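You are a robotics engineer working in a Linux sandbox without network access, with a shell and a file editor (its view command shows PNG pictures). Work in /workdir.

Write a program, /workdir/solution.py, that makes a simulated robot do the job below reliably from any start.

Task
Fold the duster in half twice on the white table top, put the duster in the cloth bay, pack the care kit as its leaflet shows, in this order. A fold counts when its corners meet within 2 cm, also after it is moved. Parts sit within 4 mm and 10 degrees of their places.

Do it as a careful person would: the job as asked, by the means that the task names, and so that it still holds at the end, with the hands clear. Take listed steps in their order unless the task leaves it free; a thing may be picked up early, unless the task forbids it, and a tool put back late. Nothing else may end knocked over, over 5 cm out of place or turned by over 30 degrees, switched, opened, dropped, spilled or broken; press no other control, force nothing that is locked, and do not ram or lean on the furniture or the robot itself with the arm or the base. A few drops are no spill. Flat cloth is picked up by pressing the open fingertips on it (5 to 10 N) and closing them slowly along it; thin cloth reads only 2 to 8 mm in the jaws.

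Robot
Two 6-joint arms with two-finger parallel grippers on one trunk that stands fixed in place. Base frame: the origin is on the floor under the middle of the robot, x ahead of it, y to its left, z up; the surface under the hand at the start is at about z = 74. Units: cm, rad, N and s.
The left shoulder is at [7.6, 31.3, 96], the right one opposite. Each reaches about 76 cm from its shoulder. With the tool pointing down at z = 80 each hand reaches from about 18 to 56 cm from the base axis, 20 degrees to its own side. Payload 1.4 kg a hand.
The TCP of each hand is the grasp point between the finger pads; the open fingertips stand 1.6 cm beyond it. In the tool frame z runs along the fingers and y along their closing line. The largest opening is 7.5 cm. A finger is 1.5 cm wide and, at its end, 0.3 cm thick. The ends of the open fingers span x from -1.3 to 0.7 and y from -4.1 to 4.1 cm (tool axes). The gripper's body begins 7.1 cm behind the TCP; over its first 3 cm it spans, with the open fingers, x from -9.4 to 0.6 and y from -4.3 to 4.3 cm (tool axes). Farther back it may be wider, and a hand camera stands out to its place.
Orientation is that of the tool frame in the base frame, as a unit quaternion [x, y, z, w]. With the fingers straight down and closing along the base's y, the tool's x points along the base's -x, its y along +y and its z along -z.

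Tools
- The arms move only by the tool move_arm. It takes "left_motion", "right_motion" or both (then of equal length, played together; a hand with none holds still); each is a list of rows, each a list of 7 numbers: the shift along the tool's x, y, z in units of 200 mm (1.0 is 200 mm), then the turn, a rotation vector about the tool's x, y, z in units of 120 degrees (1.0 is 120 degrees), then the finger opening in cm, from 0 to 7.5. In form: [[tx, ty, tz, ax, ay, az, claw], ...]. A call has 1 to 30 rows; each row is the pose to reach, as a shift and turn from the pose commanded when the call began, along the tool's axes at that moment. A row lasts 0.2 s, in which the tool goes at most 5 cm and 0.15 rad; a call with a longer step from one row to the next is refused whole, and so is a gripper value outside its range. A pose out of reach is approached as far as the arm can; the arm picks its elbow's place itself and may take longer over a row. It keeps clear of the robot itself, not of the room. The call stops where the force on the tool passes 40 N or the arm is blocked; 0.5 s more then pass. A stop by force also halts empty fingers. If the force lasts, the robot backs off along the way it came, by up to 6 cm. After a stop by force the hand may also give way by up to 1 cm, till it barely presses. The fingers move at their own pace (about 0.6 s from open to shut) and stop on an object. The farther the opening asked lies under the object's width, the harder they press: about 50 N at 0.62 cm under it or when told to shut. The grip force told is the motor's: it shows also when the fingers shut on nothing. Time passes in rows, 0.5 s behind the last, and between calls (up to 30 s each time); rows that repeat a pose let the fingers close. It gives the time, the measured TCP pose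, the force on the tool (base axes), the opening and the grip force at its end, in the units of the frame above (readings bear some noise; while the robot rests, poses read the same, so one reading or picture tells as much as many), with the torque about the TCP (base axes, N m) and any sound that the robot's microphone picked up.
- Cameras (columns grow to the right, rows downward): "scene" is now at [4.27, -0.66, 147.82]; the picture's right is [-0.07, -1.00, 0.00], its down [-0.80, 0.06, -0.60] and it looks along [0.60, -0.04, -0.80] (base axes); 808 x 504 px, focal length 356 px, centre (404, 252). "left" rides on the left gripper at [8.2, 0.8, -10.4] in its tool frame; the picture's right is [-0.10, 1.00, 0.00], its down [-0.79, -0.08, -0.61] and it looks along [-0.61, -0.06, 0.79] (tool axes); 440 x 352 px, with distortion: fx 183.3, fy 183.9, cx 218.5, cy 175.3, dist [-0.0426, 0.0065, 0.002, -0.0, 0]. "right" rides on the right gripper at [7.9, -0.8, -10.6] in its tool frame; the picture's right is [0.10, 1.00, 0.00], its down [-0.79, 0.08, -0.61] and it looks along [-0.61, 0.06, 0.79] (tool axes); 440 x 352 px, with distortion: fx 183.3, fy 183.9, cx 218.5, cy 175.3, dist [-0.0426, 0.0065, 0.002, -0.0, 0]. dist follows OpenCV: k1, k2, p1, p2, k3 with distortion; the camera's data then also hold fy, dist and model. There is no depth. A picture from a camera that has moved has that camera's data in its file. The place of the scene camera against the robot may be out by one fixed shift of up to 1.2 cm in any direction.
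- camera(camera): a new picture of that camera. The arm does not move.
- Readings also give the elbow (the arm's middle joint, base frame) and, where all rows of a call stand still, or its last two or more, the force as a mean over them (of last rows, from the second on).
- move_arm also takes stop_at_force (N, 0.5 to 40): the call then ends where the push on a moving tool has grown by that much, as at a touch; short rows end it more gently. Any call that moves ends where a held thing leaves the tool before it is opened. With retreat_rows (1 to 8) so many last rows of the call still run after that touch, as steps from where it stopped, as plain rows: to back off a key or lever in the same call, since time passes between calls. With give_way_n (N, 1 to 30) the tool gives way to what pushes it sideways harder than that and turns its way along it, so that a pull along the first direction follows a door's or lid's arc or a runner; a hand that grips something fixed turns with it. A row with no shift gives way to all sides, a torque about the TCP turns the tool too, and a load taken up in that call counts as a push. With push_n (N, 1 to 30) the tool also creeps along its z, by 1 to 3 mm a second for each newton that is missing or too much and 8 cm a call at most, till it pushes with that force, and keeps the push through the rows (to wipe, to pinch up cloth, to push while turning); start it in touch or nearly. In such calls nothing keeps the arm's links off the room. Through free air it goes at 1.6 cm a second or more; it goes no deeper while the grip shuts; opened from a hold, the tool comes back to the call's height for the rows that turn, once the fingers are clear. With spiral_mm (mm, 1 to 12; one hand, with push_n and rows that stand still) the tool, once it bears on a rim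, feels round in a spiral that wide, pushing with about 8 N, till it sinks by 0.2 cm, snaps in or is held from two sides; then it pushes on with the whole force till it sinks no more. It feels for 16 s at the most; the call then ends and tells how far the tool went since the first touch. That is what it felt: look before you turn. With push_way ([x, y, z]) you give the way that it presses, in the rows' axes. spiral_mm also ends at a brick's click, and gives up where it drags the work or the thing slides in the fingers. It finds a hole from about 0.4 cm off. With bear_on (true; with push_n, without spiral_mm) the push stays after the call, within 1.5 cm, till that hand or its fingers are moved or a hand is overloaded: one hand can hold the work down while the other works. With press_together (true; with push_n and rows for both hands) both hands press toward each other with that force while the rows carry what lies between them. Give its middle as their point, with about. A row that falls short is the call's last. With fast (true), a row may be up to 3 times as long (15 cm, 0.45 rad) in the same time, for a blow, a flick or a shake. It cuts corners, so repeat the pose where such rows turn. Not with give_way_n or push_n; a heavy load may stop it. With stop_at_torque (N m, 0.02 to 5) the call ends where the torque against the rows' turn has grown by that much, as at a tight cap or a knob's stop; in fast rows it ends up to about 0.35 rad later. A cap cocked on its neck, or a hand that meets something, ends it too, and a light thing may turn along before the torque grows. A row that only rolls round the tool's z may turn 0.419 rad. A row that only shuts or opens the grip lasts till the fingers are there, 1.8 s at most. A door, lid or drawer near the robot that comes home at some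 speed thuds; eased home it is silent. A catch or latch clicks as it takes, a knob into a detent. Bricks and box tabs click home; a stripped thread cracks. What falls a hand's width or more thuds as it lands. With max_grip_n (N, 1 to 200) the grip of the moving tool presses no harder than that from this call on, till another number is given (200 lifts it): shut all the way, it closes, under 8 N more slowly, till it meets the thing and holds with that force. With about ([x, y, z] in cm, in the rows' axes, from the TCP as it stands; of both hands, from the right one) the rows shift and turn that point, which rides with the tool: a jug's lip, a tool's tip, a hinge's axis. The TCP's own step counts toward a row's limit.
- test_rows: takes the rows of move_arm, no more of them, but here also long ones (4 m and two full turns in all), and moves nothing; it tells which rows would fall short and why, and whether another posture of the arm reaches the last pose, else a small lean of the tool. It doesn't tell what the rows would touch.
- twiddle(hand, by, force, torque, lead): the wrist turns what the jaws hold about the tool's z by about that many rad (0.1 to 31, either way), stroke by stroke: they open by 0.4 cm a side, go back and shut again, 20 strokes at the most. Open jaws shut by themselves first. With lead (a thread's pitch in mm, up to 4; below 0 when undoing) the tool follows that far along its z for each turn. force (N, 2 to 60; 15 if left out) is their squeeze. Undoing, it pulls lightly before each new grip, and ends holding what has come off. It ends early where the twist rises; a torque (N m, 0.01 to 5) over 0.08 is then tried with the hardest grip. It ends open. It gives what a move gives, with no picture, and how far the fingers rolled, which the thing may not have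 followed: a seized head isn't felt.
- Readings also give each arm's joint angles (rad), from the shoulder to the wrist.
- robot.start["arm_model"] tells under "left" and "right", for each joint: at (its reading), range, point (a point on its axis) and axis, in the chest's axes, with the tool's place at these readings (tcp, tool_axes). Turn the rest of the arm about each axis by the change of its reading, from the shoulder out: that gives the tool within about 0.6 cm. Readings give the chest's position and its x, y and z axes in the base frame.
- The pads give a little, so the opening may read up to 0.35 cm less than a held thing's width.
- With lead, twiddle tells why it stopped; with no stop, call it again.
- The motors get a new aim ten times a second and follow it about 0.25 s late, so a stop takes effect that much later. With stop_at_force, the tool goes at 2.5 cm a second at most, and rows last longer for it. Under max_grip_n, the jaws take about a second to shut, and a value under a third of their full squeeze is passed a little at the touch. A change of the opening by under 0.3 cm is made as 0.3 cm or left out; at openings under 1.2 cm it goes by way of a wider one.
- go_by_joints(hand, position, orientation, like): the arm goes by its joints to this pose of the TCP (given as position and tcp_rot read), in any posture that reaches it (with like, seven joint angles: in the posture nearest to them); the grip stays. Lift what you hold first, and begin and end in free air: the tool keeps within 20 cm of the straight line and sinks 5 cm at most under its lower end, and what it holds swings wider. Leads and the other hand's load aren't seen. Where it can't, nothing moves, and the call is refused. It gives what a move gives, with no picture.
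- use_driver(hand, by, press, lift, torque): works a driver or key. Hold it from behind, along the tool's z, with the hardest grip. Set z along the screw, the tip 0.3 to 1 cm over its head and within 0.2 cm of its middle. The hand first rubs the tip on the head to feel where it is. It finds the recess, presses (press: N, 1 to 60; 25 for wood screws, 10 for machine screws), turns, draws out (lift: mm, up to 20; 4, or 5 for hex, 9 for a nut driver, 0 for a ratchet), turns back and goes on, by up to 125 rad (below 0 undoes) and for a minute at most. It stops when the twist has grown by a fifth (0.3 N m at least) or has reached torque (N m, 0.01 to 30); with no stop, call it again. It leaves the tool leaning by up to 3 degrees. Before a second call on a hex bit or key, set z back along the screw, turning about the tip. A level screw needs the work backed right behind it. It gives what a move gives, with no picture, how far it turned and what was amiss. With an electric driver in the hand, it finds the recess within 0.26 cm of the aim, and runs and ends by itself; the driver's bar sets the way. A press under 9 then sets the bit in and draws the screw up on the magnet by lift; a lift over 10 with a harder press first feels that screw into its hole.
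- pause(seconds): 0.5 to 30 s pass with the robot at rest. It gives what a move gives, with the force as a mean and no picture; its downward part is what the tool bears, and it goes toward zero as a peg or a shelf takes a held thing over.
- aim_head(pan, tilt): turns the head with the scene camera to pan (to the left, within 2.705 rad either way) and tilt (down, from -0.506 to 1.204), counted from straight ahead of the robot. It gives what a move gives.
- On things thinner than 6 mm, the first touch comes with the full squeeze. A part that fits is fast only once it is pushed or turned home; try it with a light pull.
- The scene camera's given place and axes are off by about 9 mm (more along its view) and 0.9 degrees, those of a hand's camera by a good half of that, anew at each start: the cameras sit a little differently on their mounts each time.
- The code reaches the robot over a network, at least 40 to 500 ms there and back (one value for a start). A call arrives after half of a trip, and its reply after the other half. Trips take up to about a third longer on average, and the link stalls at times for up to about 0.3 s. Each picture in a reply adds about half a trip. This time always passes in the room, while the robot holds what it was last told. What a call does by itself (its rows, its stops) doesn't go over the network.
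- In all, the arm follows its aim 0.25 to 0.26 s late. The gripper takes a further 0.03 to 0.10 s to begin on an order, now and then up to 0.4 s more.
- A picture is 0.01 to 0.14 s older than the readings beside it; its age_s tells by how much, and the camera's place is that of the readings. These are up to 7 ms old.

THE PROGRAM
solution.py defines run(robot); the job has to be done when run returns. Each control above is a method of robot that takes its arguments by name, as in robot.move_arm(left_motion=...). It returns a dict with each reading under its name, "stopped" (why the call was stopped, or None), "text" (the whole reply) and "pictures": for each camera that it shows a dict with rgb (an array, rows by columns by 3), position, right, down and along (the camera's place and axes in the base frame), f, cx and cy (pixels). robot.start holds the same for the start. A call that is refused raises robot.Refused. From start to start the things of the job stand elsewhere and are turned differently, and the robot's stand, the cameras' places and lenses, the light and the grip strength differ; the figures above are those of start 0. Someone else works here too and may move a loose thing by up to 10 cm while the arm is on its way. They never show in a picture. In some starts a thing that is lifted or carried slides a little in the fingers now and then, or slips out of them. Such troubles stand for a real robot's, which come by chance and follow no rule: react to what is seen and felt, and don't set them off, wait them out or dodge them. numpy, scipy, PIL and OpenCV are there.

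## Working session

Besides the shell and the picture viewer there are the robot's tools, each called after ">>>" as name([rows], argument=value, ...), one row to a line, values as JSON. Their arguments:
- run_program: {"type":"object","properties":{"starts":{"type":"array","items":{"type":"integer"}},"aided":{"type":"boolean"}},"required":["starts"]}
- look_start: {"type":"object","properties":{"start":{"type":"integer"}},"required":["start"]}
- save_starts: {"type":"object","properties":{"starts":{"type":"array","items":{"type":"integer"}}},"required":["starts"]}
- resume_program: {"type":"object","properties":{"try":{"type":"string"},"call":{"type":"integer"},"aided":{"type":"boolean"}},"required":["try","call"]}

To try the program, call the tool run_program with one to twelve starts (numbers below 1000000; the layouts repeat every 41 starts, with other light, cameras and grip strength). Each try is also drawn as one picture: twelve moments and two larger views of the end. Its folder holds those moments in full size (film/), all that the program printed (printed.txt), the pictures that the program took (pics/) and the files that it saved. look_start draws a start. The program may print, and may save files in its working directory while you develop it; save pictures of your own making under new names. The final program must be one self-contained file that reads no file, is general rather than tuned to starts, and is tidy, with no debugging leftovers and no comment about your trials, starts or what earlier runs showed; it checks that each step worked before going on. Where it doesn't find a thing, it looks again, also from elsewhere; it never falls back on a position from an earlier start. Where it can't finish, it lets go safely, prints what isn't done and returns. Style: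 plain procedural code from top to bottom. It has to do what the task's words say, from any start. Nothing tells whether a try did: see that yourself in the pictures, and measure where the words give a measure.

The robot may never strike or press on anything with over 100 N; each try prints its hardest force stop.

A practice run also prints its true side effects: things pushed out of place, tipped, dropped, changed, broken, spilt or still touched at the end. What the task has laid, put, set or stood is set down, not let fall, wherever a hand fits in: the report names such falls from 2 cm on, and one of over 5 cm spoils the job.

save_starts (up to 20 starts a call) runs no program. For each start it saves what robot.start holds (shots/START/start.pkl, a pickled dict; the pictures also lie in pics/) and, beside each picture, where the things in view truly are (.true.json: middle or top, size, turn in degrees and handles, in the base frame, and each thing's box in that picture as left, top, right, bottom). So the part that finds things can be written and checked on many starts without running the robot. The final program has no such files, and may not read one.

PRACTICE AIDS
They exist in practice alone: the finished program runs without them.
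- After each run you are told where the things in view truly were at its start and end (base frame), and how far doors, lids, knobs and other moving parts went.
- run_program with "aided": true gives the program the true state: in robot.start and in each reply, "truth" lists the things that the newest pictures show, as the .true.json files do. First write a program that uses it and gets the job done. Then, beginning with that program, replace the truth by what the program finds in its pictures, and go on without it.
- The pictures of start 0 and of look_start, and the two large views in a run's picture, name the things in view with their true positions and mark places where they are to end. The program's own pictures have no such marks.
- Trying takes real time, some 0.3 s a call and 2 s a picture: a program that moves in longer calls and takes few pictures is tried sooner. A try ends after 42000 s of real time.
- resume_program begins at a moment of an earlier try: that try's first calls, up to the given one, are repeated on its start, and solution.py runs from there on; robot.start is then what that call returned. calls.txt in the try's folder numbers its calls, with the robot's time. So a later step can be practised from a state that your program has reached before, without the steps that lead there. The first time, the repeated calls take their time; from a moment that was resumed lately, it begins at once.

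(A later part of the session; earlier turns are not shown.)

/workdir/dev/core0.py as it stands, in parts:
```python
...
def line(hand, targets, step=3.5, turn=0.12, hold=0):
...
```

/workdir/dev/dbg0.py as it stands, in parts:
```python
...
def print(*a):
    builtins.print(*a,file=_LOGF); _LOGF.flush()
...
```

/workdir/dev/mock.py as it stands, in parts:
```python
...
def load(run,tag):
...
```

View /tmp/m.png

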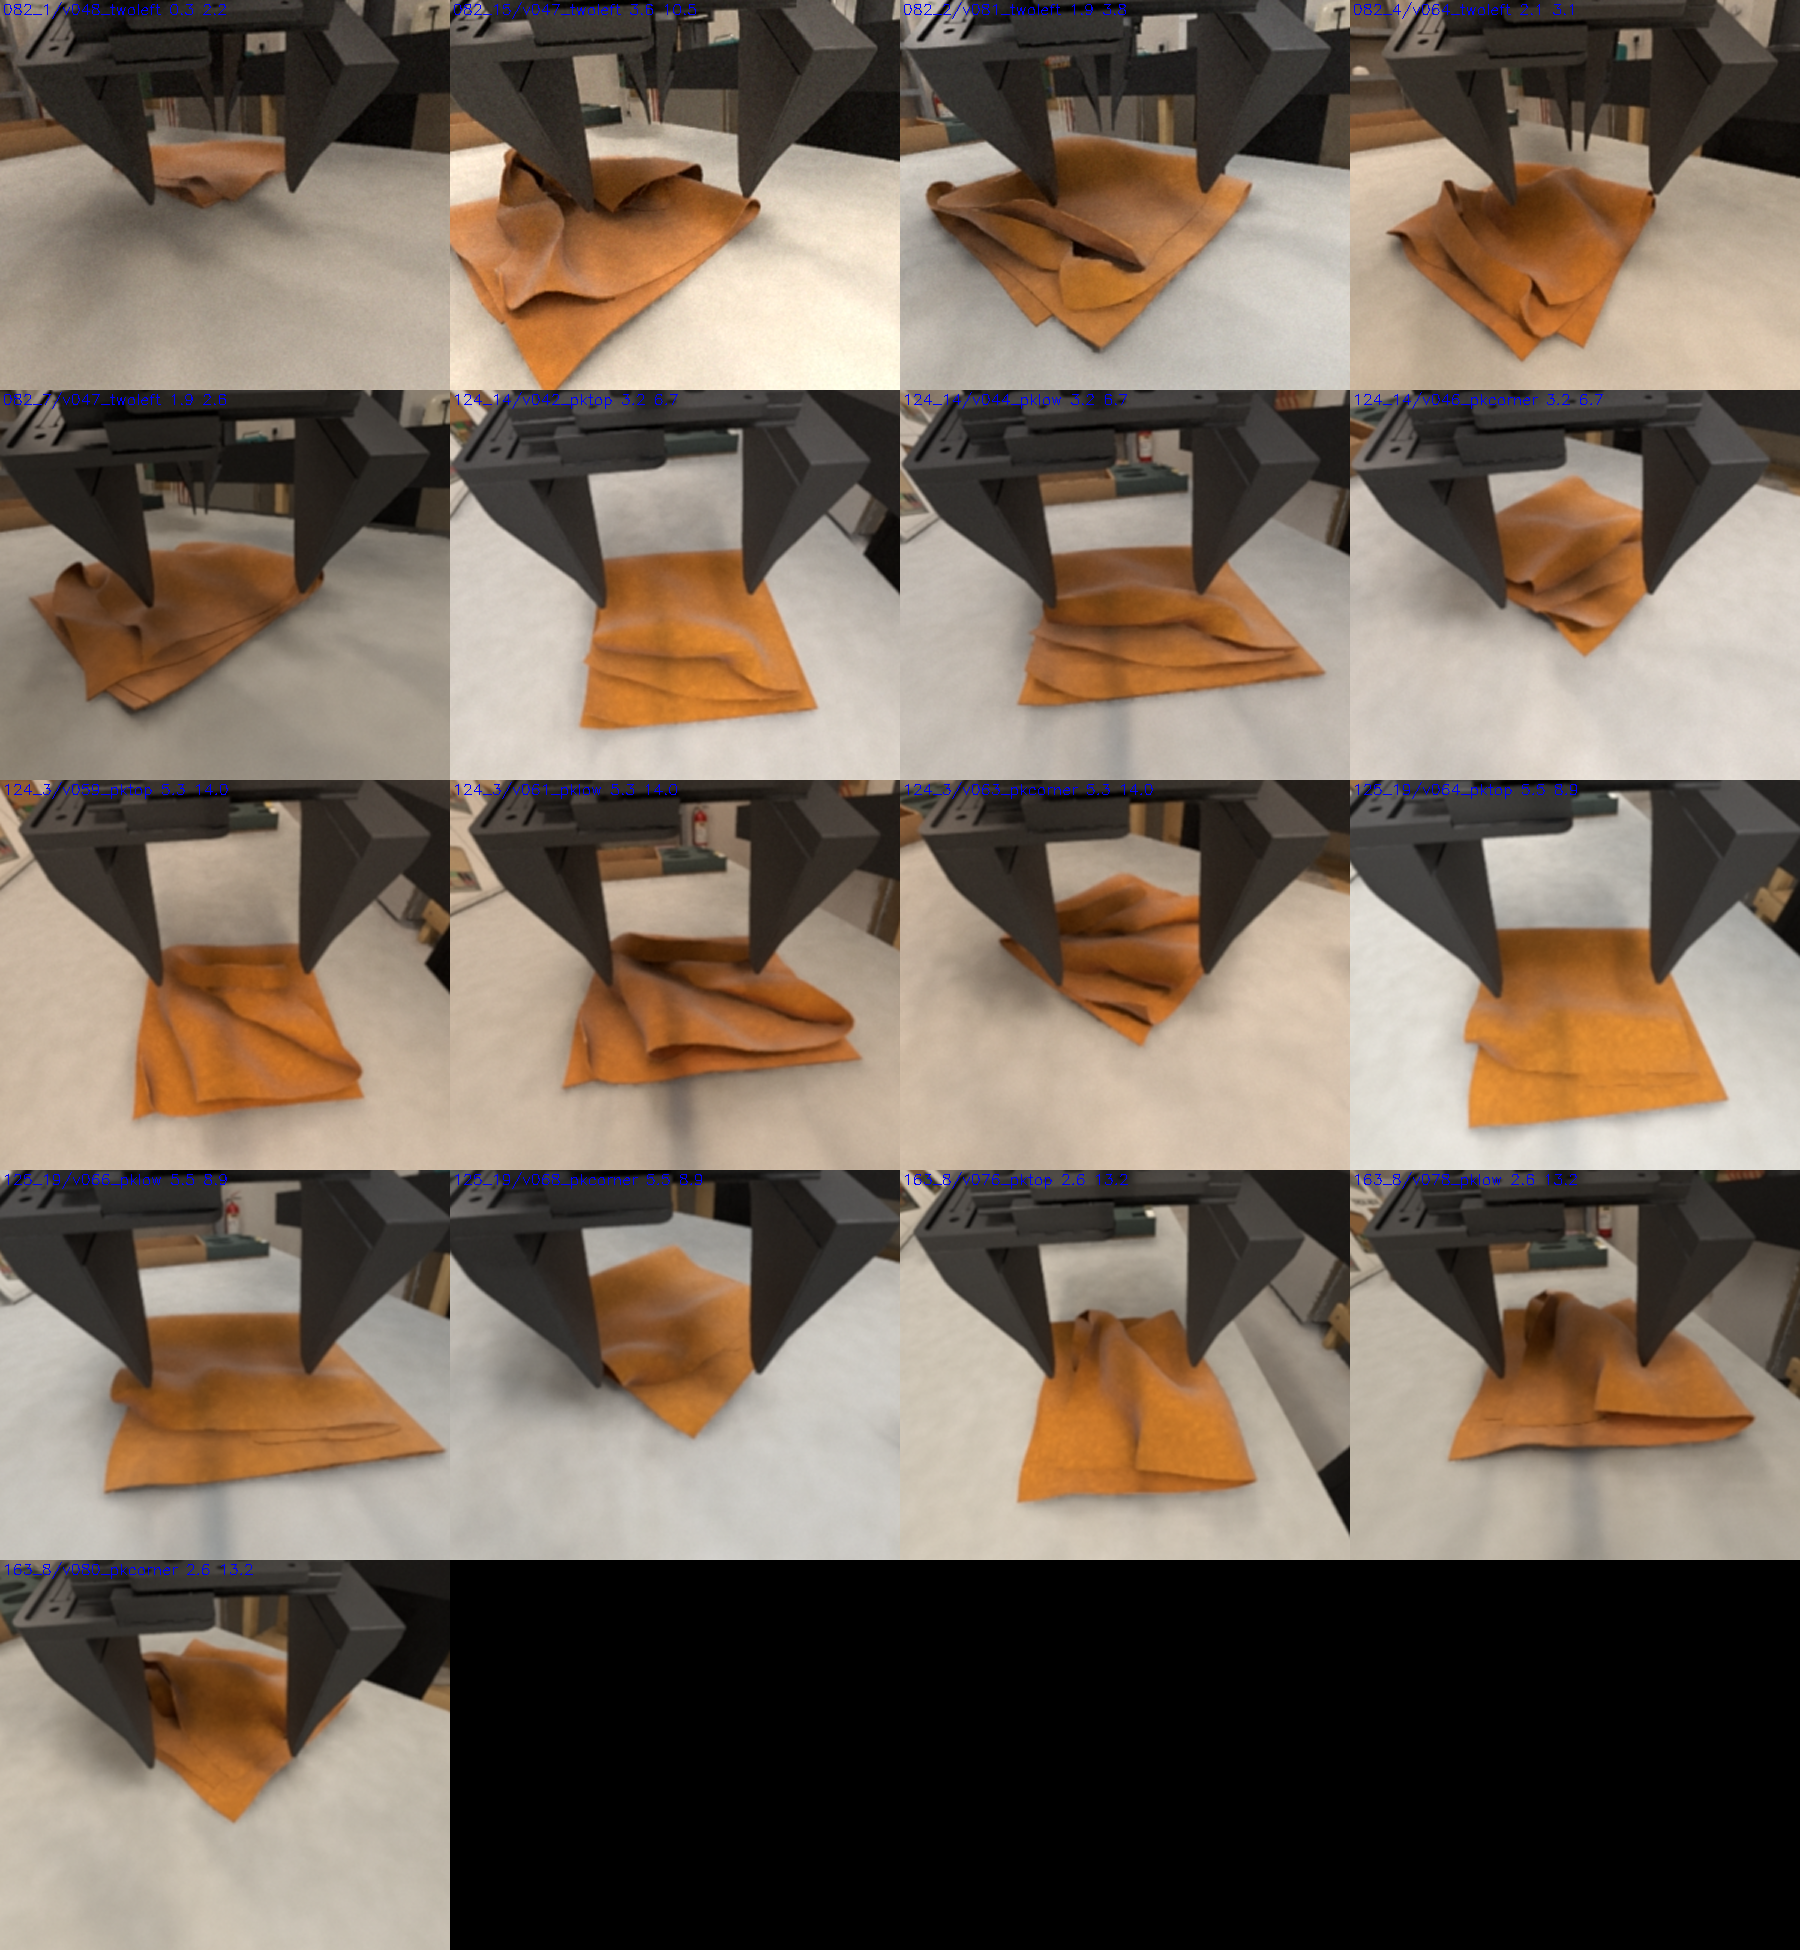

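```bash
cd /workdir/runs; grep -E "DOWN|LAID|FOLDED| FAR|   edge " 12[3-9]_*/log.txt 163_*/log.txt 11[4-9]*/log.txt 12[0-2]*/log.txt 2>/dev/null | sed 's/_start/_/; s/.log.txt//' | cut -c1-230 | tail -120
```

```text
124_3: 667.4 DOWN [[13.9, 13.9, 0.2], [13.2, 12.5, 2.2], [12.3, 7.3, 0.3], [5.9, 2.3, 2.0]] L [[12.8, 1.7, 1.9]] 0.18 max 14.2
124_4: 404.6    edge 28.39 span 23.64 True 0.16 0.24
124_4: 417.7 FAR False 0.0 ([[34.4, -15.6, 83.3], [34.3, -15.7, 74.1], [41.0, 11.0, 74.1], [34.1, 9.0, 82.6]], 0.38, 83.8)
124_4: 430.9 FAR False 0.0 ([[34.6, -15.5, 83.3], [33.7, -15.1, 74.1], [40.8, 10.9, 74.1], [34.1, 9.1, 82.5]], 0.36, 83.7)
124_4: 444.3 FAR False 0.0 ([[34.3, -15.7, 83.4], [33.5, -14.9, 74.1], [41.1, 10.8, 74.1], [34.1, 9.0, 82.5]], 0.36, 83.7)
124_4: 560.8    edge 27.02 span 23.37 None 0.2 0.2
124_4: 917.2    edge 27.94 span 23.90 None 0.16 0.16
124_5: 492.8    edge 28.65 span 24.77 None 0.24 0.2
124_5: 551.7    edge 29.26 span 24.92 True 0.2 0.2
124_5: 564.3 FAR False 0.0 ([[40.7, -17.8, 74.3], [40.7, 10.0, 75.0], [32.6, 11.8, 80.3], [33.0, -16.6, 81.0]], 0.51, 82.6)
124_5: 578.0 FAR False 0.0 ([[40.6, -17.8, 74.2], [40.7, 10.0, 75.0], [32.6, 11.7, 80.4], [33.0, -16.7, 81.1]], 0.51, 82.6)
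124_5: 591.6 FAR False 0.0 ([[40.6, -17.8, 74.2], [40.5, 10.1, 75.0], [32.5, 11.7, 80.3], [32.9, -16.7, 81.0]], 0.5, 82.5)
124_5: 653.5    edge 29.84 span 24.85 None 0.15 0.21
124_5: 706.4    edge 28.38 span 24.26 True 0.21 0.2
124_5: 718.9 FAR False 0.0 ([[41.6, -17.1, 74.4], [39.9, 10.6, 75.0], [32.7, 11.2, 80.4], [32.0, -17.3, 80.5]], 0.51, 82.1)
124_5: 732.2 FAR False 0.0 ([[41.6, -17.1, 74.4], [40.0, 10.6, 75.0], [32.7, 11.2, 80.4], [32.1, -17.3, 80.6]], 0.51, 82.1)
124_5: 745.4 FAR False 0.0 ([[41.5, -17.1, 74.4], [40.0, 10.6, 75.0], [32.7, 11.2, 80.4], [32.2, -17.3, 80.6]], 0.51, 82.1)
124_5: 809.6    edge 29.87 span 24.93 None 0.17 0.2
124_5: 859.3    edge 29.10 span 24.81 True 0.18 0.2
124_5: 871.9 FAR False 0.0 ([[41.3, -17.6, 74.6], [40.5, 10.0, 75.0], [32.9, 11.5, 81.5], [32.8, -17.2, 80.4]], 0.52, 82.1)
124_5: 885.2 FAR False 0.0 ([[41.5, -17.6, 74.5], [40.6, 10.0, 75.0], [32.8, 11.6, 81.5], [32.8, -17.1, 80.5]], 0.51, 82.2)
124_5: 898.5 FAR False 0.0 ([[41.4, -17.7, 74.5], [40.6, 9.9, 75.0], [32.9, 11.5, 81.5], [32.8, -17.1, 80.5]], 0.51, 82.2)
124_8: 370.0    edge 26.83 span 22.06 None 0.18 0.2
124_8: 495.4    edge 25.56 span 20.95 None 0.15 0.18
124_8: 544.0    edge 29.34 span 25.11 None 0.2 0.18
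124_8: 599.0    edge 29.61 span 25.03 True 0.18 0.2
124_8: 610.7 FAR False 0.0 ([[33.1, -16.5, 80.2], [41.2, -14.1, 75.4], [41.2, 13.8, 75.1], [33.5, 10.0, 81.4]], 0.51, 82.9)
124_8: 623.4 FAR False 0.0 ([[33.0, -16.6, 80.1], [41.2, -14.3, 75.4], [41.4, 13.7, 75.0], [33.4, 10.0, 81.4]], 0.51, 82.8)
124_8: 635.8 FAR False 0.0 ([[33.2, -16.5, 80.1], [41.2, -14.5, 75.4], [41.5, 13.5, 75.0], [33.6, 10.0, 81.3]], 0.51, 82.8)
124_8: 686.4    edge 29.13 span 24.60 None 0.22 0.2
124_8: 732.7    edge 29.33 span 24.03 None 0.18 0.2
124_8: 790.8    edge 29.41 span 24.94 None 0.2 0.2
124_8: 840.7    edge 29.01 span 24.67 None 0.18 0.22
124_8: 898.3    edge 29.22 span 24.96 None 0.22 0.2
124_9: 777.1    edge 26.79 span 22.24 None 0.2 0.2
124_9: 824.7    edge 28.77 span 24.00 None 0.16 0.2
124_9: 873.9    edge 29.67 span 25.23 None 0.2 0.2
124_9: 925.4    edge 28.42 span 23.52 None 0.16 0.2
125_0: 363.4    edge 26.27 span 17.25 False 0.2 0.2
125_1: 330.2    edge 27.53 span 17.80 False 0.2 0.2
125_1: 440.3    edge 27.16 span 17.25 False 0.2 0.2
125_1: 546.1    edge 25.80 span 16.62 False 0.2 1.12
125_1: 603.4    edge 28.74 span 18.53 True 0.2 0.2
125_1: 615.9 FAR [ 0.5 28.9] 28.904324935898433 ([[31.0, -13.4, 80.4], [42.0, -14.0, 74.6], [42.3, 15.1, 74.8], [35.1, 12.0, 80.5]], 0.5, 82.4)
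125_1: 627.1 FOLDED (0.9 -2.4 0.0) (-0.4 -0.3 1.7)
125_14: 359.9    edge 28.52 span 18.56 True 0.18 0.18
125_14: 372.0 FAR [-1.3 28.7] 28.729427422070216 ([[34.1, -10.7, 84.2], [41.3, -12.0, 75.4], [40.8, 16.0, 75.0], [33.1, 12.0, 83.4]], 0.49, 84.2)
125_14: 380.8 FOLDED (2.3 -0.9 0.0) (-3.2 -0.9 1.2)
125_14: 535.1    edge 27.21 span 16.85 False 0.18 0.18
125_19: 545.1    edge 28.54 span 19.08 True 0.21 0.21
125_19: 557.6 FAR [-1.  29.3] 29.31705987987199 ([[42.5, 15.6, 74.1], [42.0, -11.4, 74.1], [33.4, -13.9, 81.2], [31.7, 12.4, 80.7]], 0.5, 82.3)
125_19: 566.2 FOLDED (-0.3 0.1 1.7) (1.9 -2.0 0.7)
125_19: 640.8    edge 28.96 span 19.27 True 0.19 0.21
125_19: 652.4 FAR [ 1.5 29.3] 29.338370779578064 ([[33.5, 14.3, 80.9], [34.0, -12.7, 82.8], [43.0, -16.0, 74.4], [43.4, 13.3, 75.0]], 0.51, 82.8)
125_19: 660.8 FOLDED (-0.1 -0.0 0.0) (-0.7 1.7 0.1)
125_19: 701.3 DOWN [[14.2, 13.8, 0.1], [14.2, 13.8, 0.2], [6.9, 9.0, 0.2], [8.6, 14.1, 0.2]] L [[13.0, 1.3, 0.7]] 0.13 max 8.8
125_3: 464.1    edge 25.79 span 19.27 False 0.18 0.18
125_3: 513.3    edge 28.69 span 21.73 True 0.18 0.18
125_3: 525.5 FAR [ 0.1 29.1] 29.100171820798586 ([[41.8, 14.8, 74.6], [41.1, -12.3, 75.3], [32.2, -13.6, 80.7], [33.1, 13.3, 81.1]], 0.5, 82.3)
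125_3: 534.9 FOLDED (-1.5 -1.0 1.4) (0.2 0.4 0.1)
125_3: 665.2    edge 27.45 span 20.34 False 0.26 0.22
125_3: 726.4    edge 29.30 span 22.37 True 0.22 0.18
125_3: 738.7 FAR [ 0.4 28.7] 28.702787321094796 ([[42.4, 14.4, 74.1], [40.4, -13.0, 75.7], [32.3, -14.4, 80.6], [33.0, 14.7, 80.2]], 0.5, 82.1)
125_3: 748.5 FOLDED (-1.6 -0.5 2.1) (0.4 -0.7 0.3)
125_3: 820.0    edge 29.16 span 21.85 False 0.18 0.22
125_3: 884.9    edge 29.23 span 22.26 True 0.22 0.18
125_3: 896.8 FAR [-2.9 28. ] 28.14977797425763 ([[38.0, 17.1, 74.1], [40.4, -10.5, 75.8], [32.4, -14.3, 80.3], [32.8, 12.7, 79.2]], 0.46, 82.3)
125_3: 906.3 FOLDED (0.6 -1.5 2.4) (0.1 -1.0 0.1)
125_4: 488.6    edge 26.28 span 15.20 False 0.2 0.2
125_5: 346.2    edge 26.68 span 18.89 False 0.18 0.18
125_9: 405.6    edge 26.88 span 14.28 False 0.18 0.18
128_14: 364.8    edge 28.26 span 26.00 True 0.18 0.15
128_14: 377.0 FAR [-0.2 30. ] 30.000666659259423 ([[33.8, -13.2, 81.8], [42.7, -13.1, 75.2], [42.7, 15.7, 75.3], [34.1, 12.9, 82.7]], 0.56, 82.7)
128_14: 384.0 LAID (0.2 -1.3 0.0) (0.3 -0.3 0.0)
128_14: 401.1 FOLDED (-0.0 -1.2 0.1) (-0.3 0.4 0.1)
128_14: 458.7 DOWN [[12.8, 12.8, 0.2], [11.7, 12.7, 0.3], [8.9, 10.8, 0.4], [-0.3, 5.4, 1.2]] L [[11.6, 0.2, 1.1]] 0.15 max 15.1
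163_11: 554.6    edge 28.98 span 26.03 True 0.18 0.18
163_11: 567.2 FAR [-0.1 28.8] 28.800173610587837 ([[34.9, -13.3, 80.4], [41.9, -13.0, 75.3], [43.0, 14.4, 74.7], [34.6, 12.4, 79.5]], 0.46, 81.9)
163_11: 572.9 DOWN left tip-far [-2.73 -1.61] [[3.1, 1.2, -1.0], [-0.7, -1.4, -0.9]]
163_11: 572.9 DOWN right tip-far [-2.44  1.7 ] [[0.1, -1.0, -0.2], [1.9, -0.4, 0.0]]
163_11: 577.2 LAID (5.1 1.3 0.3) (-0.1 0.5 2.6)
163_11: 598.4 FOLDED (5.1 1.0 0.1) (0.0 0.9 1.9)
163_2: 779.2    edge 28.74 span 25.83 True 0.1 0.18
163_2: 791.1 FAR [ 2.  27.8] 27.87184959775723 ([[44.0, 12.6, 74.1], [40.0, -13.9, 74.1], [33.8, -13.3, 80.2], [33.7, 13.3, 80.4]], 0.53, 82.0)
163_2: 795.4 DOWN left tip-far [-2.66 -1.15] [[3.3, 0.9, -0.9], [-0.0, -0.4, -0.1]]
163_2: 795.4 DOWN right tip-far [-2.72  1.17] [[1.1, 0.2, -1.0], [-0.0, -1.0, -0.2]]
163_2: 798.8 LAID (-1.4 -1.6 0.3) (0.2 -1.7 2.2)
163_2: 817.7 FOLDED (-0.9 -1.3 0.1) (1.3 -2.0 1.2)
163_3: 893.0    edge 28.28 span 25.32 True 0.15 0.81
163_5: 500.3    edge 29.21 span 26.25 True 0.17 0.18
163_5: 512.9 FAR [ 1.4 28.3] 28.3346078144731 ([[33.5, -13.5, 80.4], [43.3, -15.4, 75.0], [44.6, 13.1, 75.2], [33.7, 14.6, 81.7]], 0.56, 82.2)
163_5: 518.8 DOWN left tip-far [-2.47 -1.09] [[2.6, 0.6, 0.0], [0.7, 0.8, 1.1]]
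163_5: 518.8 DOWN right tip-far [-2.73  1.14] [[-0.0, -0.8, -0.2], [3.9, -1.5, -0.4]]
163_5: 522.9 LAID (-0.9 -0.1 0.1) (1.9 0.5 0.2)
163_5: 543.9 FOLDED (-0.8 -0.1 0.1) (2.0 0.5 0.2)
163_8: 498.3    edge 28.90 span 26.25 True 0.13 0.15
163_8: 510.2 FAR [ 0.4 28.5] 28.502806879323305 ([[33.9, -13.8, 81.9], [44.6, -14.1, 74.1], [45.2, 14.0, 75.2], [34.0, 15.4, 81.3]], 0.61, 81.9)
163_8: 514.8 DOWN left tip-far [-2.25 -1.25] [[2.5, 1.5, -0.3], [0.6, 1.6, 0.7]]
163_8: 514.8 DOWN right tip-far [-2.51  1.32] [[0.4, -0.9, 1.6], [2.4, -0.4, -0.9]]
163_8: 518.2 LAID (-1.3 0.4 0.1) (-1.3 -0.3 0.2)
163_8: 537.7 FOLDED (-1.3 0.3 0.7) (-1.4 -0.1 0.1)
163_8: 618.8 DOWN left tip-far [-3.35 -0.58] [[2.6, -0.8, -1.2], [3.6, 1.2, -1.3], [0.7, 0.4, 0.8]]
163_8: 618.8 DOWN right tip-far [-3.38  1.38] [[-5.0, 3.5, -1.6]]
163_9: 667.5    edge 28.67 span 25.42 True 0.14 0.16
163_9: 679.9 FAR [ 1.  28.8] 28.817355881482257 ([[33.6, 13.4, 81.5], [33.3, -12.1, 80.3], [44.6, -15.4, 74.1], [43.4, 12.1, 74.9]], 0.61, 81.9)
163_9: 686.0 DOWN left tip-far [-2.27 -1.7 ] [[0.4, 0.1, 0.5], [1.0, 0.2, -0.8]]
163_9: 686.0 DOWN right tip-far [-2.61  1.64] [[0.2, 0.5, -0.5], [3.1, -2.1, -1.5]]
163_9: 690.0 LAID (-0.4 1.2 0.3) (-3.2 2.2 0.9)
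163_9: 711.1 FOLDED (-0.4 1.4 0.2) (-3.2 2.3 0.9)
114_7: 514.6 DOWN [[14.4, 14.4, 0.6], [14.9, 14.4, 0.7], [5.0, 12.0, 4.2], [5.8, 11.3, 3.9]] R [[12.9, 2.2, 1.6]] 0.17
115_7: 519.5 DOWN [[14.4, 14.4, 0.6], [15.0, 14.5, 0.8], [10.6, 12.1, 0.3], [10.0, 12.0, 0.3]] R [[13.0, 3.0, 1.4]] 0.17
116_7: 518.5 DOWN [[14.3, 14.5, 0.6], [14.8, 14.6, 0.7], [10.5, 12.8, 0.3], [8.7, 10.8, 0.2]] R [[12.9, 2.5, 1.6]] 0.17
117_7: 515.9 DOWN [[14.4, 14.4, 0.6], [14.9, 14.5, 0.7], [3.5, 10.7, 2.4], [5.7, 8.8, 3.9]] R [[12.9, 2.7, 1.6]] 0.17
118_7: 550.6 FAR [[1.3, 18.0, 0.9], [1.2, 18.1, 0.8], [-17.8, -1.7, 0.1], [-10.4, 13.5, 7.9]] R [[-7.2, 0.5, 6.2]] 0.17
118_7: 558.4 DOWN [[3.5, 18.7, 0.6], [3.3, 18.8, 0.6], [-6.7, -1.7, 0.5], [1.6, 17.3, 3.0]] R [[8.9, 4.8, 4.3]] 1.98
119_7: 547.8 FAR [[1.0, 14.3, 0.6], [1.4, 14.4, 0.7], [-15.8, 7.8, 0.1], [-10.3, 12.3, 7.8]] R [[-7.4, 2.9, 6.6]] 0.2
119_7: 555.4 DOWN [[1.1, 14.4, 0.4], [1.4, 14.6, 0.3], [-6.0, 11.2, 0.4], [1.6, 13.6, 2.7]] R [[7.6, 5.6, 5.1]] 1.98
120_7: 516.6 DOWN [[14.4, 14.4, 0.7], [14.9, 14.5, 0.7], [4.6, 11.7, 2.3], [5.7, 10.9, 2.9]] R [[13.3, 2.4, 1.9]] 0.17
121_7: 517.0 DOWN [[14.4, 14.4, 0.7], [14.9, 14.4, 0.7], [4.8, 11.8, 2.5], [6.0, 10.8, 3.2]] R [[13.4, 2.4, 1.7]] 0.17
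122_7: 511.5 DOWN [[14.4, 14.5, 0.5], [14.9, 14.6, 0.5], [13.8, 13.6, 1.6], [12.3, 13.2, 1.9]] R [[13.4, 1.9, 1.6]] 0.17
```

```bash
cd /workdir/dev; cat d_parts.py | sed -n 1,330p
```

```text
# ---------------------------------------------------------------- what stands where

SEEN = 0.3


def find_table(view):
    """The middle of the table top: its outline is tried round about the caddy and the duster."""
    spots = grid(S["caddy"][0][:2] + [0, 18], S["caddy"][0][:2] + [26, 46], 0.5)
    return best_pose(TABLE, [view], spots, TABLE_Z, [np.eye(3)])[1][0][:2]


def block(low, high):
    """An obstacle (pose, half sizes, is round) that is square to the base frame."""
    low, high = np.array(low, float), np.array(high, float)
    return ((low + high) / 2, np.eye(3)), (high - low) / 2, False


def obstacles(without=()):
    """Everything that a hand has to keep off, by name."""
    x, y = S["table"]
    things = {name: (pose, PARTS[name]["size"] / 2, PARTS[name]["round"]) for name, pose in S["parts"].items()}
    things["caddy"] = (raised(S["caddy"], 1.55), np.append(CADDY_HALF, 1.55), False)
    things["bay"] = (chain(S["caddy"], (np.array([BAY_X, 0, 2.0]), np.eye(3))), np.array([11.0, 11.0, 2.0]), False)
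    things["plate"] = block((-20, -PLATE[1], 78), PLATE - [0.5, 0, 0.5])
    things["leaflet"] = block((x + 8, y - 54, 70), (x + 34, y + 1, 101))
    things["next table"] = block((0, y + 61, 70), (x + 40, y + 120, 78))
    if S["duster"] is not None:
        things["duster"] = S["duster"]
    return {name: thing for name, thing in things.items() if name not in without}


def distances(points, thing):
    (p, R), half, is_round = thing
    q = (points - p) @ R
    over = np.abs(q) - half
    if is_round:
        over = np.stack([np.hypot(q[..., 0], q[..., 1]) - half[0], over[..., 2]], -1)
    return np.linalg.norm(np.maximum(over, 0), axis=-1) + np.minimum(over.max(-1), 0)


def clearance(points, things):
    return min(float(distances(points, thing).min()) for thing in things.values())


def hand_points(opening):
    """Points on the fingers, the gripper's body and its camera, in tool axes."""
    body = [[-4.4 + 5 * math.cos(a), 5 * math.sin(a), z] for a in np.arange(10) * math.pi / 5
            for z in (-7.1, -10.0, -14.0, -18.0)]
    rail = [[x, y, -7.1] for x in (0.6, -2.0, -4.5, -7.0) for y in np.linspace(-7, 7, 7)]
    camera = [[8.6 + x, y, -11.4 + z] for x in (-1.7, 1.7) for y in (-2.2, 0, 2.2) for z in (-1.7, 1.7)]
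    return np.vstack([finger_points(opening, 1), finger_points(opening, -1), body, rail, camera, [[4.0, 0, -11.0]]])


def placed(points, pose):
    return pose[0] + points @ pose[1].T


def table_spots(step, border):
    x, y = S["table"]
    return grid((max(x - 34 + border, 17), y - 59 + border), (x + 34 - border, y + 59 - border), step)


def is_upright(pose):
    return pose[1][2, 2] > 0.95


def search_part(name, views, near=None, stands=False):
    """Looks for the part in these pictures wherever nothing else is known to be. Gives its support and pose."""
    spots = table_spots(0.5, 1.5)
    if near is not None:
        spots = spots[np.linalg.norm(spots - near[:2], axis=1) < 6]
    places = np.column_stack([spots, np.full(len(spots), TABLE_Z + 1)])
    things = obstacles((name, "duster", "plate", "caddy", "bay"))
    free = np.min([distances(places, thing) - 2 * (key == "leaflet") for key, thing in things.items()], 0) > 0.3
    x, y, _ = ((places - S["caddy"][0]) @ S["caddy"][1]).T
    on_caddy = (np.abs(x) < CADDY_HALF[0]) & (np.abs(y) < CADDY_HALF[1])
    levels = [(TABLE_Z, ~on_caddy)]
    if not stands:
        levels += [(TABLE_Z + FOAM_Z, on_caddy & (x < BAY_X - BAY_HALF)), (TABLE_Z + 0.9, on_caddy & (x > BAY_X - BAY_HALF))]
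    found = [(0.0, None)]
    for level, there in levels:
        for fallen in (False,) if stands else (False, True):
            if (free & there).any():
                score, pose = find_part(name, views, spots[free & there], level, fallen)
                found.append((score - 0.04 * fallen - 0.1 * (level > TABLE_Z), pose))
    print("search", name, len(views), *["%.2f %s" % (a, b[0].round(1)) for a, b in found if b and a > 0.2], S["truth"].get(TN[name], {}).get("centre"))  # DEV
    return max(found, key=lambda pair: pair[0])


def overviews(spot, hand=None):
    """Two pictures of the spot by a hand's camera, from well above everything and from either side."""
    hand, views = hand or ("left" if spot[1] > -5 else "right"), []
    park(other_hand(hand))
    for side in (-0.4, 0.4):
        reach = np.clip(norm(spot[:2] - BASE[hand][:2]) - 4, 24, 42)
        p = at(BASE[hand][:2] + reach * heading(bearing(hand, spot) - side / 2), 93.0)
        p[0] = max(p[0], 27.0)
        here = S["aim"][hand]
        travel({hand: [with_room(hand, raised(here, max(0.0, 93 - here[0][2]))),
                       (p, tool(bearing(hand, spot) + side, 0.1 if reach > 30 else -0.1))]})
        views.append(look(hand))
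    return views


def locate(name):
    """Finds a part that is not where it was thought to be: from the head, then from close by with a hand's camera."""
    last = S["parts"].pop(name, None)
    park("left", "right")
    views = [look("scene")]
    middle = at(S["table"] + [-10, 25], TABLE_Z)
    spots = [None, S.pop("lost at", middle if last is None else last[0]), middle, middle - [0, 35, 0],
             middle + [-14, 12, 0], S["caddy"][0], middle + [22, 10, 0]]
    for spot in spots:
        if spot is not None:
            views += overviews(spot)
        score, pose = search_part(name, views)
        if score > 0.25:
            close = overviews(pose[0])
            score, pose = search_part(name, views[:1] + close, pose[0])
            if score > 0.42:
                S["parts"][name] = pose
                return
            views += close
    raise Failed(f"the part '{name}' is not to be found")


def check_parts():
    """Looks whether the loose parts still stand where they were, and finds those again that have been moved."""
    view = look("scene")
    for name, (p, R) in list(S["parts"].items()):
        places = np.column_stack([grid(p[:2] - 1.2, p[:2] + 1.2, 0.3), np.full(81, p[2])])
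        score = float(support(PARTS[name], [view], places, R).max())
        before, at_the_time = S["shown"].get(name, (0.0, p))
        S["shown"][name] = (score, p)
        if name not in S["packed"] and score < 0.4 * before and norm(p - at_the_time) < 0.5:
            print("moved?", name, score, before)  # DEV
            del S["shown"][name]
            locate(name)


# ---------------------------------------------------------------- planning a part's move

GRIP_HEIGHT = {"pot": 5.2, "tin": 4.65, "bottle": 6.2, "cork": 6.0, **{stick: 5.7 for stick in STICKS}}


def grasp_of(name, pitch, crosswise):
    """The tool's pose in the part's frame, and how wide the part is between the fingers.
    At full stretch only the fingertips take it."""
    size, R = PARTS[name]["size"], tool(math.pi / 2 * crosswise, pitch)
    short = 0.22 * size[crosswise] * (pitch > 1.0)
    pad = at(-short * heading(math.pi / 2 * crosswise), GRIP_HEIGHT[name] - 1.0 - size[2] / 2)
    return (pad - R @ [-0.3, 0, 1.0], R), size[1 - crosswise]


def variants(name, pose):
    """The poses in which the part looks the same."""
    count = 24 if PARTS[name]["round"] else 2 if name == "cork" else 4
    ends = [pose] if PARTS[name]["round"] or is_upright(pose) else [pose, (pose[0], pose[1] @ rot([math.pi, 0, 0]))]
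    return [turned(end, 2 * math.pi * k / count) for end in ends for k in range(count)]


def tool_on(pose, grasp):
    """The tool's pose for this grasp of a part at pose, with the fingertips kept off the table."""
    held_at = chain(pose, grasp)
    return raised(held_at, max(0.0, TABLE_Z + 0.35 - placed(finger_points(2, 1), held_at)[:, 2].min()))


def behind_plate(held_at, point):
    """Whether the robot's plate hides the point from the camera of a hand at this pose."""
    eye = placed(np.array([8.0, 0, -10.5]), held_at)
    x, y, _ = eye + (point - eye) * (eye[2] - PLATE[2]) / (eye[2] - point[2])
    return eye[2] > PLATE[2] and x < PLATE[0] + 1.2 and abs(y) < PLATE[1]


def easiest(hand, options, grasp, opening, things, limit=math.inf):
    """Of (cost, part's pose) options the cheapest at which the hand can hold the part, clear of everything."""
    ranked = []
    for cost, pose in options:
        held_at = tool_on(pose, grasp)
        q = motor_joints(hand, *held_at)
        spare = min((q - LOW).min(), (HIGH - q).min())
        if spare > 0.04 and abs(held_at[1][2, 1]) < 0.15:
            ranked.append((cost + 0.25 * abs(q[5]) + 0.3 * abs(q[4]) + 2 * max(0.0, 0.3 - spare), pose, held_at))
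    best, points = None, hand_points(opening)
    for cost, pose, held_at in sorted(ranked, key=lambda entry: entry[0]):
        if cost >= limit:
            break
        cloud = placed(points, held_at)
        room = min(clearance(cloud, things), cloud[:, 2].min() - TABLE_Z + 0.5)
        cost += 0.8 * max(0.0, 1.5 - room)
        cost += 0.4 * behind_plate(held_at, pose[0] - 2 * UP)
        if room > 0.3 and cost < limit and has_room(hand, held_at):
            best, limit = (cost, pose), cost
    return best


def plan_move(hand, name, goals, pitches, without=()):
    """The best way for a hand to take the part and set it at one of the (cost, pose) goals, or None."""
    things, best = obstacles((name, "duster", *without)), None
    starts = [(0.0, pose) for pose in variants(name, S["parts"][name])]
    if PARTS[name]["round"] and is_upright(starts[0][1]):
        starts.append((0.0, (starts[0][1][0], rot([0, 0, bearing(hand, starts[0][1][0])]))))
    for pitch in sorted(np.radians(pitches), key=abs):
        for crosswise in (0, 1) if name == "cork" else (0,):
            grasp, width = grasp_of(name, pitch, crosswise)
            limit = (best["cost"] if best else math.inf) - abs(pitch)
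            start = easiest(hand, starts, grasp, min(width + 2.0, OPEN), things, limit)
            goal = start and easiest(hand, goals, grasp, width + 0.8, things, limit - start[0])
            if goal:
                best = {"hand": hand, "name": name, "cost": abs(pitch) + start[0] + goal[0], "grasp": grasp,
                        "width": width, "start": start[1], "goal": goal[1], "pitch": pitch}
    return best


def standing_places(name, hand, wanted, allowed):
    """(cost, pose) for standing the part on free table at one of the allowed spots, cheaper near wanted."""
    spots = table_spots(2.0, 5.5)
    spots = spots[allowed(spots) & (spots[:, 0] > 27) & (np.linalg.norm(spots - BASE[hand][:2], axis=1) < 56)]
    places = np.column_stack([spots, np.full(len(spots), TABLE_Z + 2)])
    room = np.min([distances(places, thing) for thing in obstacles((name,)).values()], 0) - PARTS[name]["size"][0] / 2
    costs = np.where(room > 2.5, 0.06 * np.linalg.norm(spots - wanted, axis=1) + 0.3 * np.maximum(0, 6 - room), np.inf)
    order = [i for i in np.argsort(costs) if np.isfinite(costs[i])]
    z = TABLE_Z + PARTS[name]["size"][2] / 2
    return [(costs[i], (at(spots[i], z), rot([0, 0, bearing(hand, spots[i]) + turn])))
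            for i in order[:10] + order[10::12] for turn in (0, 0.75, -0.75, math.pi / 2, -math.pi / 2)]


# ---------------------------------------------------------------- moving a part

def way_over(hand, goal, load=None):
    """The hand's way to goal: empty over the top of everything, with a load (its points) as low as is safe."""
    points, things = hand_points(S["grip"][hand]), obstacles()
    points = points if load is None else np.vstack([points, load])
    ends = (S["aim"][hand], goal)
    for level in np.arange(TABLE_Z + (13 if load is None else 2.5), TABLE_Z + 15, 1.5):
        way = [raised(pose, max(0.0, level - placed(points, pose)[:, 2].min())) for pose in ends]
        way[1:1] = [(at([30, pose[0][1]], pose[0][2]), pose[1]) for pose in way
                    if pose[0][0] < 29 and abs(pose[0][1]) < 48 and norm(goal[0][:2] - ends[0][0][:2]) > 6]
        frames = frames_along({hand: way}, 2.0)[len(frames_along({hand: way[:1]}, 2.0)):]
        if all(clearance(placed(points, frame[hand][:2]), things) > 1.4 for frame in frames):
            break
    return [raised(ends[0], 1.0), with_room(hand, way[0]), *way[1:-1], with_room(hand, way[-1]), goal]


def go_over(hand, goal, load=None):
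    return travel({hand: way_over(hand, goal, load)})


def settle(hand, goal, step=2.0):
    """Moves to goal and takes up once what the soft joints leave between the command and the pose."""
    whole = straight(hand, *goal, step=step)
    behind = goal[0] - S["pose"][hand][0]
    if whole and 0.12 < norm(behind) < 1.0:
        whole = straight(hand, goal[0] + behind, goal[1])
    return whole


def closer_look(name, view, pose, radius):
    """The part's pose in a hand's picture if it still rests the same way near pose, or is hidden there; else None."""
    shape = PARTS[name]
    if behind_plate(view["tool"], pose[0]):
        return pose
    turns = [0.0] if shape["round"] and is_upright(pose) else np.arange(-0.3, 0.31, 0.15)
    score, found = best_pose(shape, [view], grid(pose[0][:2] - radius, pose[0][:2] + radius, 0.2), pose[0][2],
                             [rot([0, 0, turn]) @ pose[1] for turn in turns], shaded=True)
    keep(view, name + "_look", shapes=[(shape, found)] if found else [])  # DEV
    print("look", name, "%.2f" % score, found and found[0] - pose[0], S["truth"].get(TN[name], {}).get("centre"))  # DEV
    return found if score > SEEN else None


def take(plan):
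    """Grips the part as planned. Gives its pose in the tool's frame, or None if it was not there or not gripped."""
    hand, name, grasp, pose = plan["hand"], plan["name"], plan["grasp"], plan["start"]
    S["grip"][hand] = min(plan["width"] + 2.0, OPEN)
    top = placed(PARTS[name]["edges"][0], pose)[:, 2].max()
    above = top + 1.0 - placed(finger_points(2, 1), tool_on(pose, grasp))[:, 2].min()
    if not go_over(hand, raised(tool_on(pose, grasp), above)):
        return None
    for radius, height in ((1.6, above), (0.6, 0.0)):
        seen = closer_look(name, look(hand), pose, radius)
        if seen is None:
            straight(hand, *raised(S["aim"][hand], above - height))
            return None
        pose = S["parts"][name] = seen
        goal = tool_on(pose, grasp)
        if height and norm(goal[0][:2] - S["pose"][hand][0][:2]) > 0.3:
            straight(hand, *raised(goal, height))
        if (height or norm(goal[0] - S["pose"][hand][0]) > 0.15) and not settle(hand, goal):
            straight(hand, *raised(S["aim"][hand], above))
            return None
    set_grip([hand], [plan["width"] + 0.8, plan["width"] + 0.3, 0.0, 0.0])
    st(hand, "gripped")  # DEV
    if not holds(plan):
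        let_go_of(plan)
        return None
    view = look(hand)
    return in_hand(plan, view, centred(name, chain(inverse(view["tool"]), pose)))


def centred(name, held):
    """The part's pose in the tool's frame once the pads have centred and squared it."""
    p, R = held
    closing = R[1] * [1, 1, 0] if PARTS[name]["round"] else np.round(R[1])
    return p * [1, 0, 1], rot(np.cross(R @ unit(closing), [0, 1, 0])) @ R


def holds(plan):
    return abs(gap(plan["hand"]) - plan["width"]) < 0.7


def let_go_of(plan, by=1.6):
    """Opens the fingers and lifts them clear of the part."""
    hand = plan["hand"]
    set_grip([hand], [min(plan["width"] + extra, OPEN) for extra in (0.3, by, by)])
    travel({hand: [raised(S["aim"][hand], 4.0 if plan["name"] != "bottle" else 8.0)]}, step=2.0)


def in_hand(plan, view, held):
    """The part's pose in the tool's frame as this picture shows it; it can slide or swing between the pads."""
    shape, down = PARTS[plan["name"]], -view["tool"][1][2] * [1, 0, 1]
    views = [dict(unhidden(view, placed(held[0], view["tool"])), pose=S["fix"][plan["hand"]]["mount"])]
    slides = np.array([down * slide + [x, 0, 0] for x, slide in grid((-0.15, 0.0), (0.15, 1.8), 0.15)])
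    best = (float(support(shape, views, held[0][None], held[1], shaded=True)[0]) + 0.08, held)
    for swing in (0.0, -0.06, 0.06, -0.13, 0.13, -0.22, 0.22):
        p, R = chain((TIP / 2, rot([0, swing, 0])), (held[0] - TIP / 2, held[1]))
        scores = support(shape, views, p + slides, R, shaded=True) - 0.1 * np.linalg.norm(slides, axis=1)
        p, R = fit_pose(shape, views, (p + slides[scores.argmax()], R), [0.06, 0.02, 0.1, 0, 0.02, 0.005], (2, 1.5))
        score = support(shape, views, p[None], R, shaded=True)[0] - 0.12 * norm(p - held[0]) - 0.6 * abs(swing)
```

```bash
cd /workdir; python3 - <<'E'
import json,glob
for n in range(31):
    f=glob.glob(f'shots/{n}/**/*scene*.true.json',recursive=True)[0]
    T=json.load(open(f)); T=T if isinstance(T,list) else T.get('things',T)
    o=[]
    for t in T:
        if any(k in t['name'] for k in('leaflet','caddy','table')): o.append((t['name'][:12],t.get('centre') or t.get('top'),t.get('size') if n<2 else ''))
    print(n,o)
E
```

```text
0 [('white table ', [56.0, -2.0, 74.0], [118.0, 68.0]), ('care kit cad', [43.1, -34.5, 75.7], [22.0, 34.7, 3.4])]
1 [('white table ', [56.0, -7.0, 74.0], [118.0, 68.0]), ('care kit cad', [43.1, -39.5, 75.7], [22.0, 34.7, 3.4])]
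2 [('white table ', [61.0, -7.0, 74.0], ''), ('care kit cad', [48.1, -39.5, 75.7], '')]
3 [('white table ', [51.0, -12.0, 74.0], ''), ('care kit cad', [38.1, -44.5, 75.7], '')]
4 [('white table ', [51.0, -17.0, 74.0], ''), ('care kit cad', [38.1, -49.5, 75.7], '')]
5 [('white table ', [56.0, -12.0, 74.0], ''), ('care kit cad', [43.1, -44.5, 75.7], '')]
6 [('white table ', [51.0, -2.0, 74.0], ''), ('care kit cad', [38.1, -34.5, 75.7], '')]
7 [('white table ', [46.0, -7.0, 74.0], ''), ('care kit cad', [33.1, -39.5, 75.7], ''), ('care kit lea', [66.0, -35.8, 87.3], '')]
8 [('white table ', [61.0, -12.0, 74.0], ''), ('care kit cad', [48.1, -44.5, 75.7], '')]
9 [('white table ', [51.0, -17.0, 74.0], ''), ('care kit cad', [38.1, -49.5, 75.7], '')]
10 [('white table ', [46.0, -7.0, 74.0], ''), ('care kit cad', [33.1, -39.5, 75.7], ''), ('care kit lea', [65.0, -37.2, 87.3], '')]
11 [('white table ', [56.0, -12.0, 74.0], ''), ('care kit cad', [43.1, -44.5, 75.7], '')]
12 [('white table ', [51.0, -17.0, 74.0], ''), ('care kit cad', [38.1, -49.5, 75.7], ''), ('care kit lea', [69.9, -46.5, 87.3], '')]
13 [('white table ', [56.0, -7.0, 74.0], ''), ('care kit cad', [43.1, -39.5, 75.7], '')]
14 [('white table ', [51.0, -2.0, 74.0], ''), ('care kit cad', [38.1, -34.5, 75.7], '')]
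15 [('white table ', [56.0, -7.0, 74.0], ''), ('care kit cad', [43.1, -39.5, 75.7], '')]
16 [('white table ', [51.0, -2.0, 74.0], ''), ('care kit cad', [38.1, -34.5, 75.7], '')]
17 [('white table ', [61.0, 3.0, 74.0], ''), ('care kit cad', [48.1, -29.5, 75.7], '')]
18 [('white table ', [66.0, -2.0, 74.0], ''), ('care kit cad', [53.1, -34.5, 75.7], '')]
19 [('white table ', [51.0, -12.0, 74.0], ''), ('care kit cad', [38.1, -44.5, 75.7], '')]
20 [('white table ', [61.0, 3.0, 74.0], ''), ('care kit cad', [48.1, -29.5, 75.7], '')]
21 [('white table ', [56.0, -17.0, 74.0], ''), ('care kit cad', [43.1, -49.5, 75.7], '')]
22 [('white table ', [56.0, -7.0, 74.0], ''), ('care kit cad', [43.1, -39.5, 75.7], '')]
23 [('white table ', [61.0, 3.0, 74.0], ''), ('care kit cad', [48.1, -29.5, 75.7], '')]
24 [('white table ', [51.0, -12.0, 74.0], ''), ('care kit cad', [38.1, -44.5, 75.7], '')]
25 [('white table ', [46.0, -12.0, 74.0], ''), ('care kit cad', [33.1, -44.5, 75.7], ''), ('care kit lea', [63.9, -34.5, 87.3], '')]
26 [('white table ', [56.0, 3.0, 74.0], ''), ('care kit cad', [43.1, -29.5, 75.7], '')]
27 [('care kit cad', [48.1, -34.5, 75.7], '')]
28 [('white table ', [51.0, -2.0, 74.0], ''), ('care kit cad', [38.1, -34.5, 75.7], '')]
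29 [('care kit cad', [38.1, -29.5, 75.7], '')]
30 [('white table ', [56.0, -17.0, 74.0], ''), ('care kit cad', [43.1, -49.5, 75.7], '')]
```

```bash
cd /workdir; python3 - <<'E'
import json,glob,cv2,numpy as np,pickle
ims=[]
for n in (7,10,25,6,14,29):
    f=glob.glob(f'shots/{n}/**/*scene*.true.json',recursive=True)[0]
    T=json.load(open(f)); T=T if isinstance(T,list) else T.get('things',T)
    for t in T:
        if 'leaflet' in t['name']: print(n,t)
    s=pickle.load(open(f'shots/{n}/start.pkl','rb'))['pictures']['scene']
    k=5; X,Y=np.meshgrid(80-np.arange(65*k)/k,45-np.arange(100*k)/k,indexing='ij')
    q=(np.stack([X,Y,0*X+74],-1)-s['position'])@np.array([s['right'],s['down'],s['along']]).T
    u=(q[...,:2]/q[...,2:]*s['f']+[s['cx'],s['cy']]).astype(np.float32)
    im=cv2.remap(np.asarray(s['rgb'],np.uint8),u,None,cv2.INTER_LINEAR)[:,:,::-1].copy()
    for x in (25,55): cv2.line(im,(0,(80-x)*k),(500,(80-x)*k),(255,0,0),1)
    for y in (0,-15): cv2.line(im,((45-y)*k,0),((45-y)*k,400),(255,0,0),1)
    cv2.putText(im,str(n),(3,15),0,.6,(0,0,255),2); ims.append(im)
cv2.imwrite('/tmp/m.png',np.vstack([np.hstack(ims[:3]),np.hstack(ims[3:])]))
E
```

```text
7 {'name': 'care kit leaflet', 'centre': [66.0, -35.8, 87.3], 'size': [42.0, 19.3, 26.5], 'yaw': -98.0, 'tilt': 0, 'foot_top_z': [74.0, 100.5], 'box': [419, 0, 654, 135]}
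10 {'name': 'care kit leaflet', 'centre': [65.0, -37.2, 87.3], 'size': [42.0, 19.3, 26.5], 'yaw': -89.0, 'tilt': 0, 'foot_top_z': [74.0, 100.5], 'box': [405, 12, 591, 160]}
25 {'name': 'care kit leaflet', 'centre': [63.9, -34.5, 87.3], 'size': [42.0, 19.3, 26.5], 'yaw': -96.0, 'tilt': 0, 'foot_top_z': [74.0, 100.5], 'box': [466, 35, 679, 199]}
```

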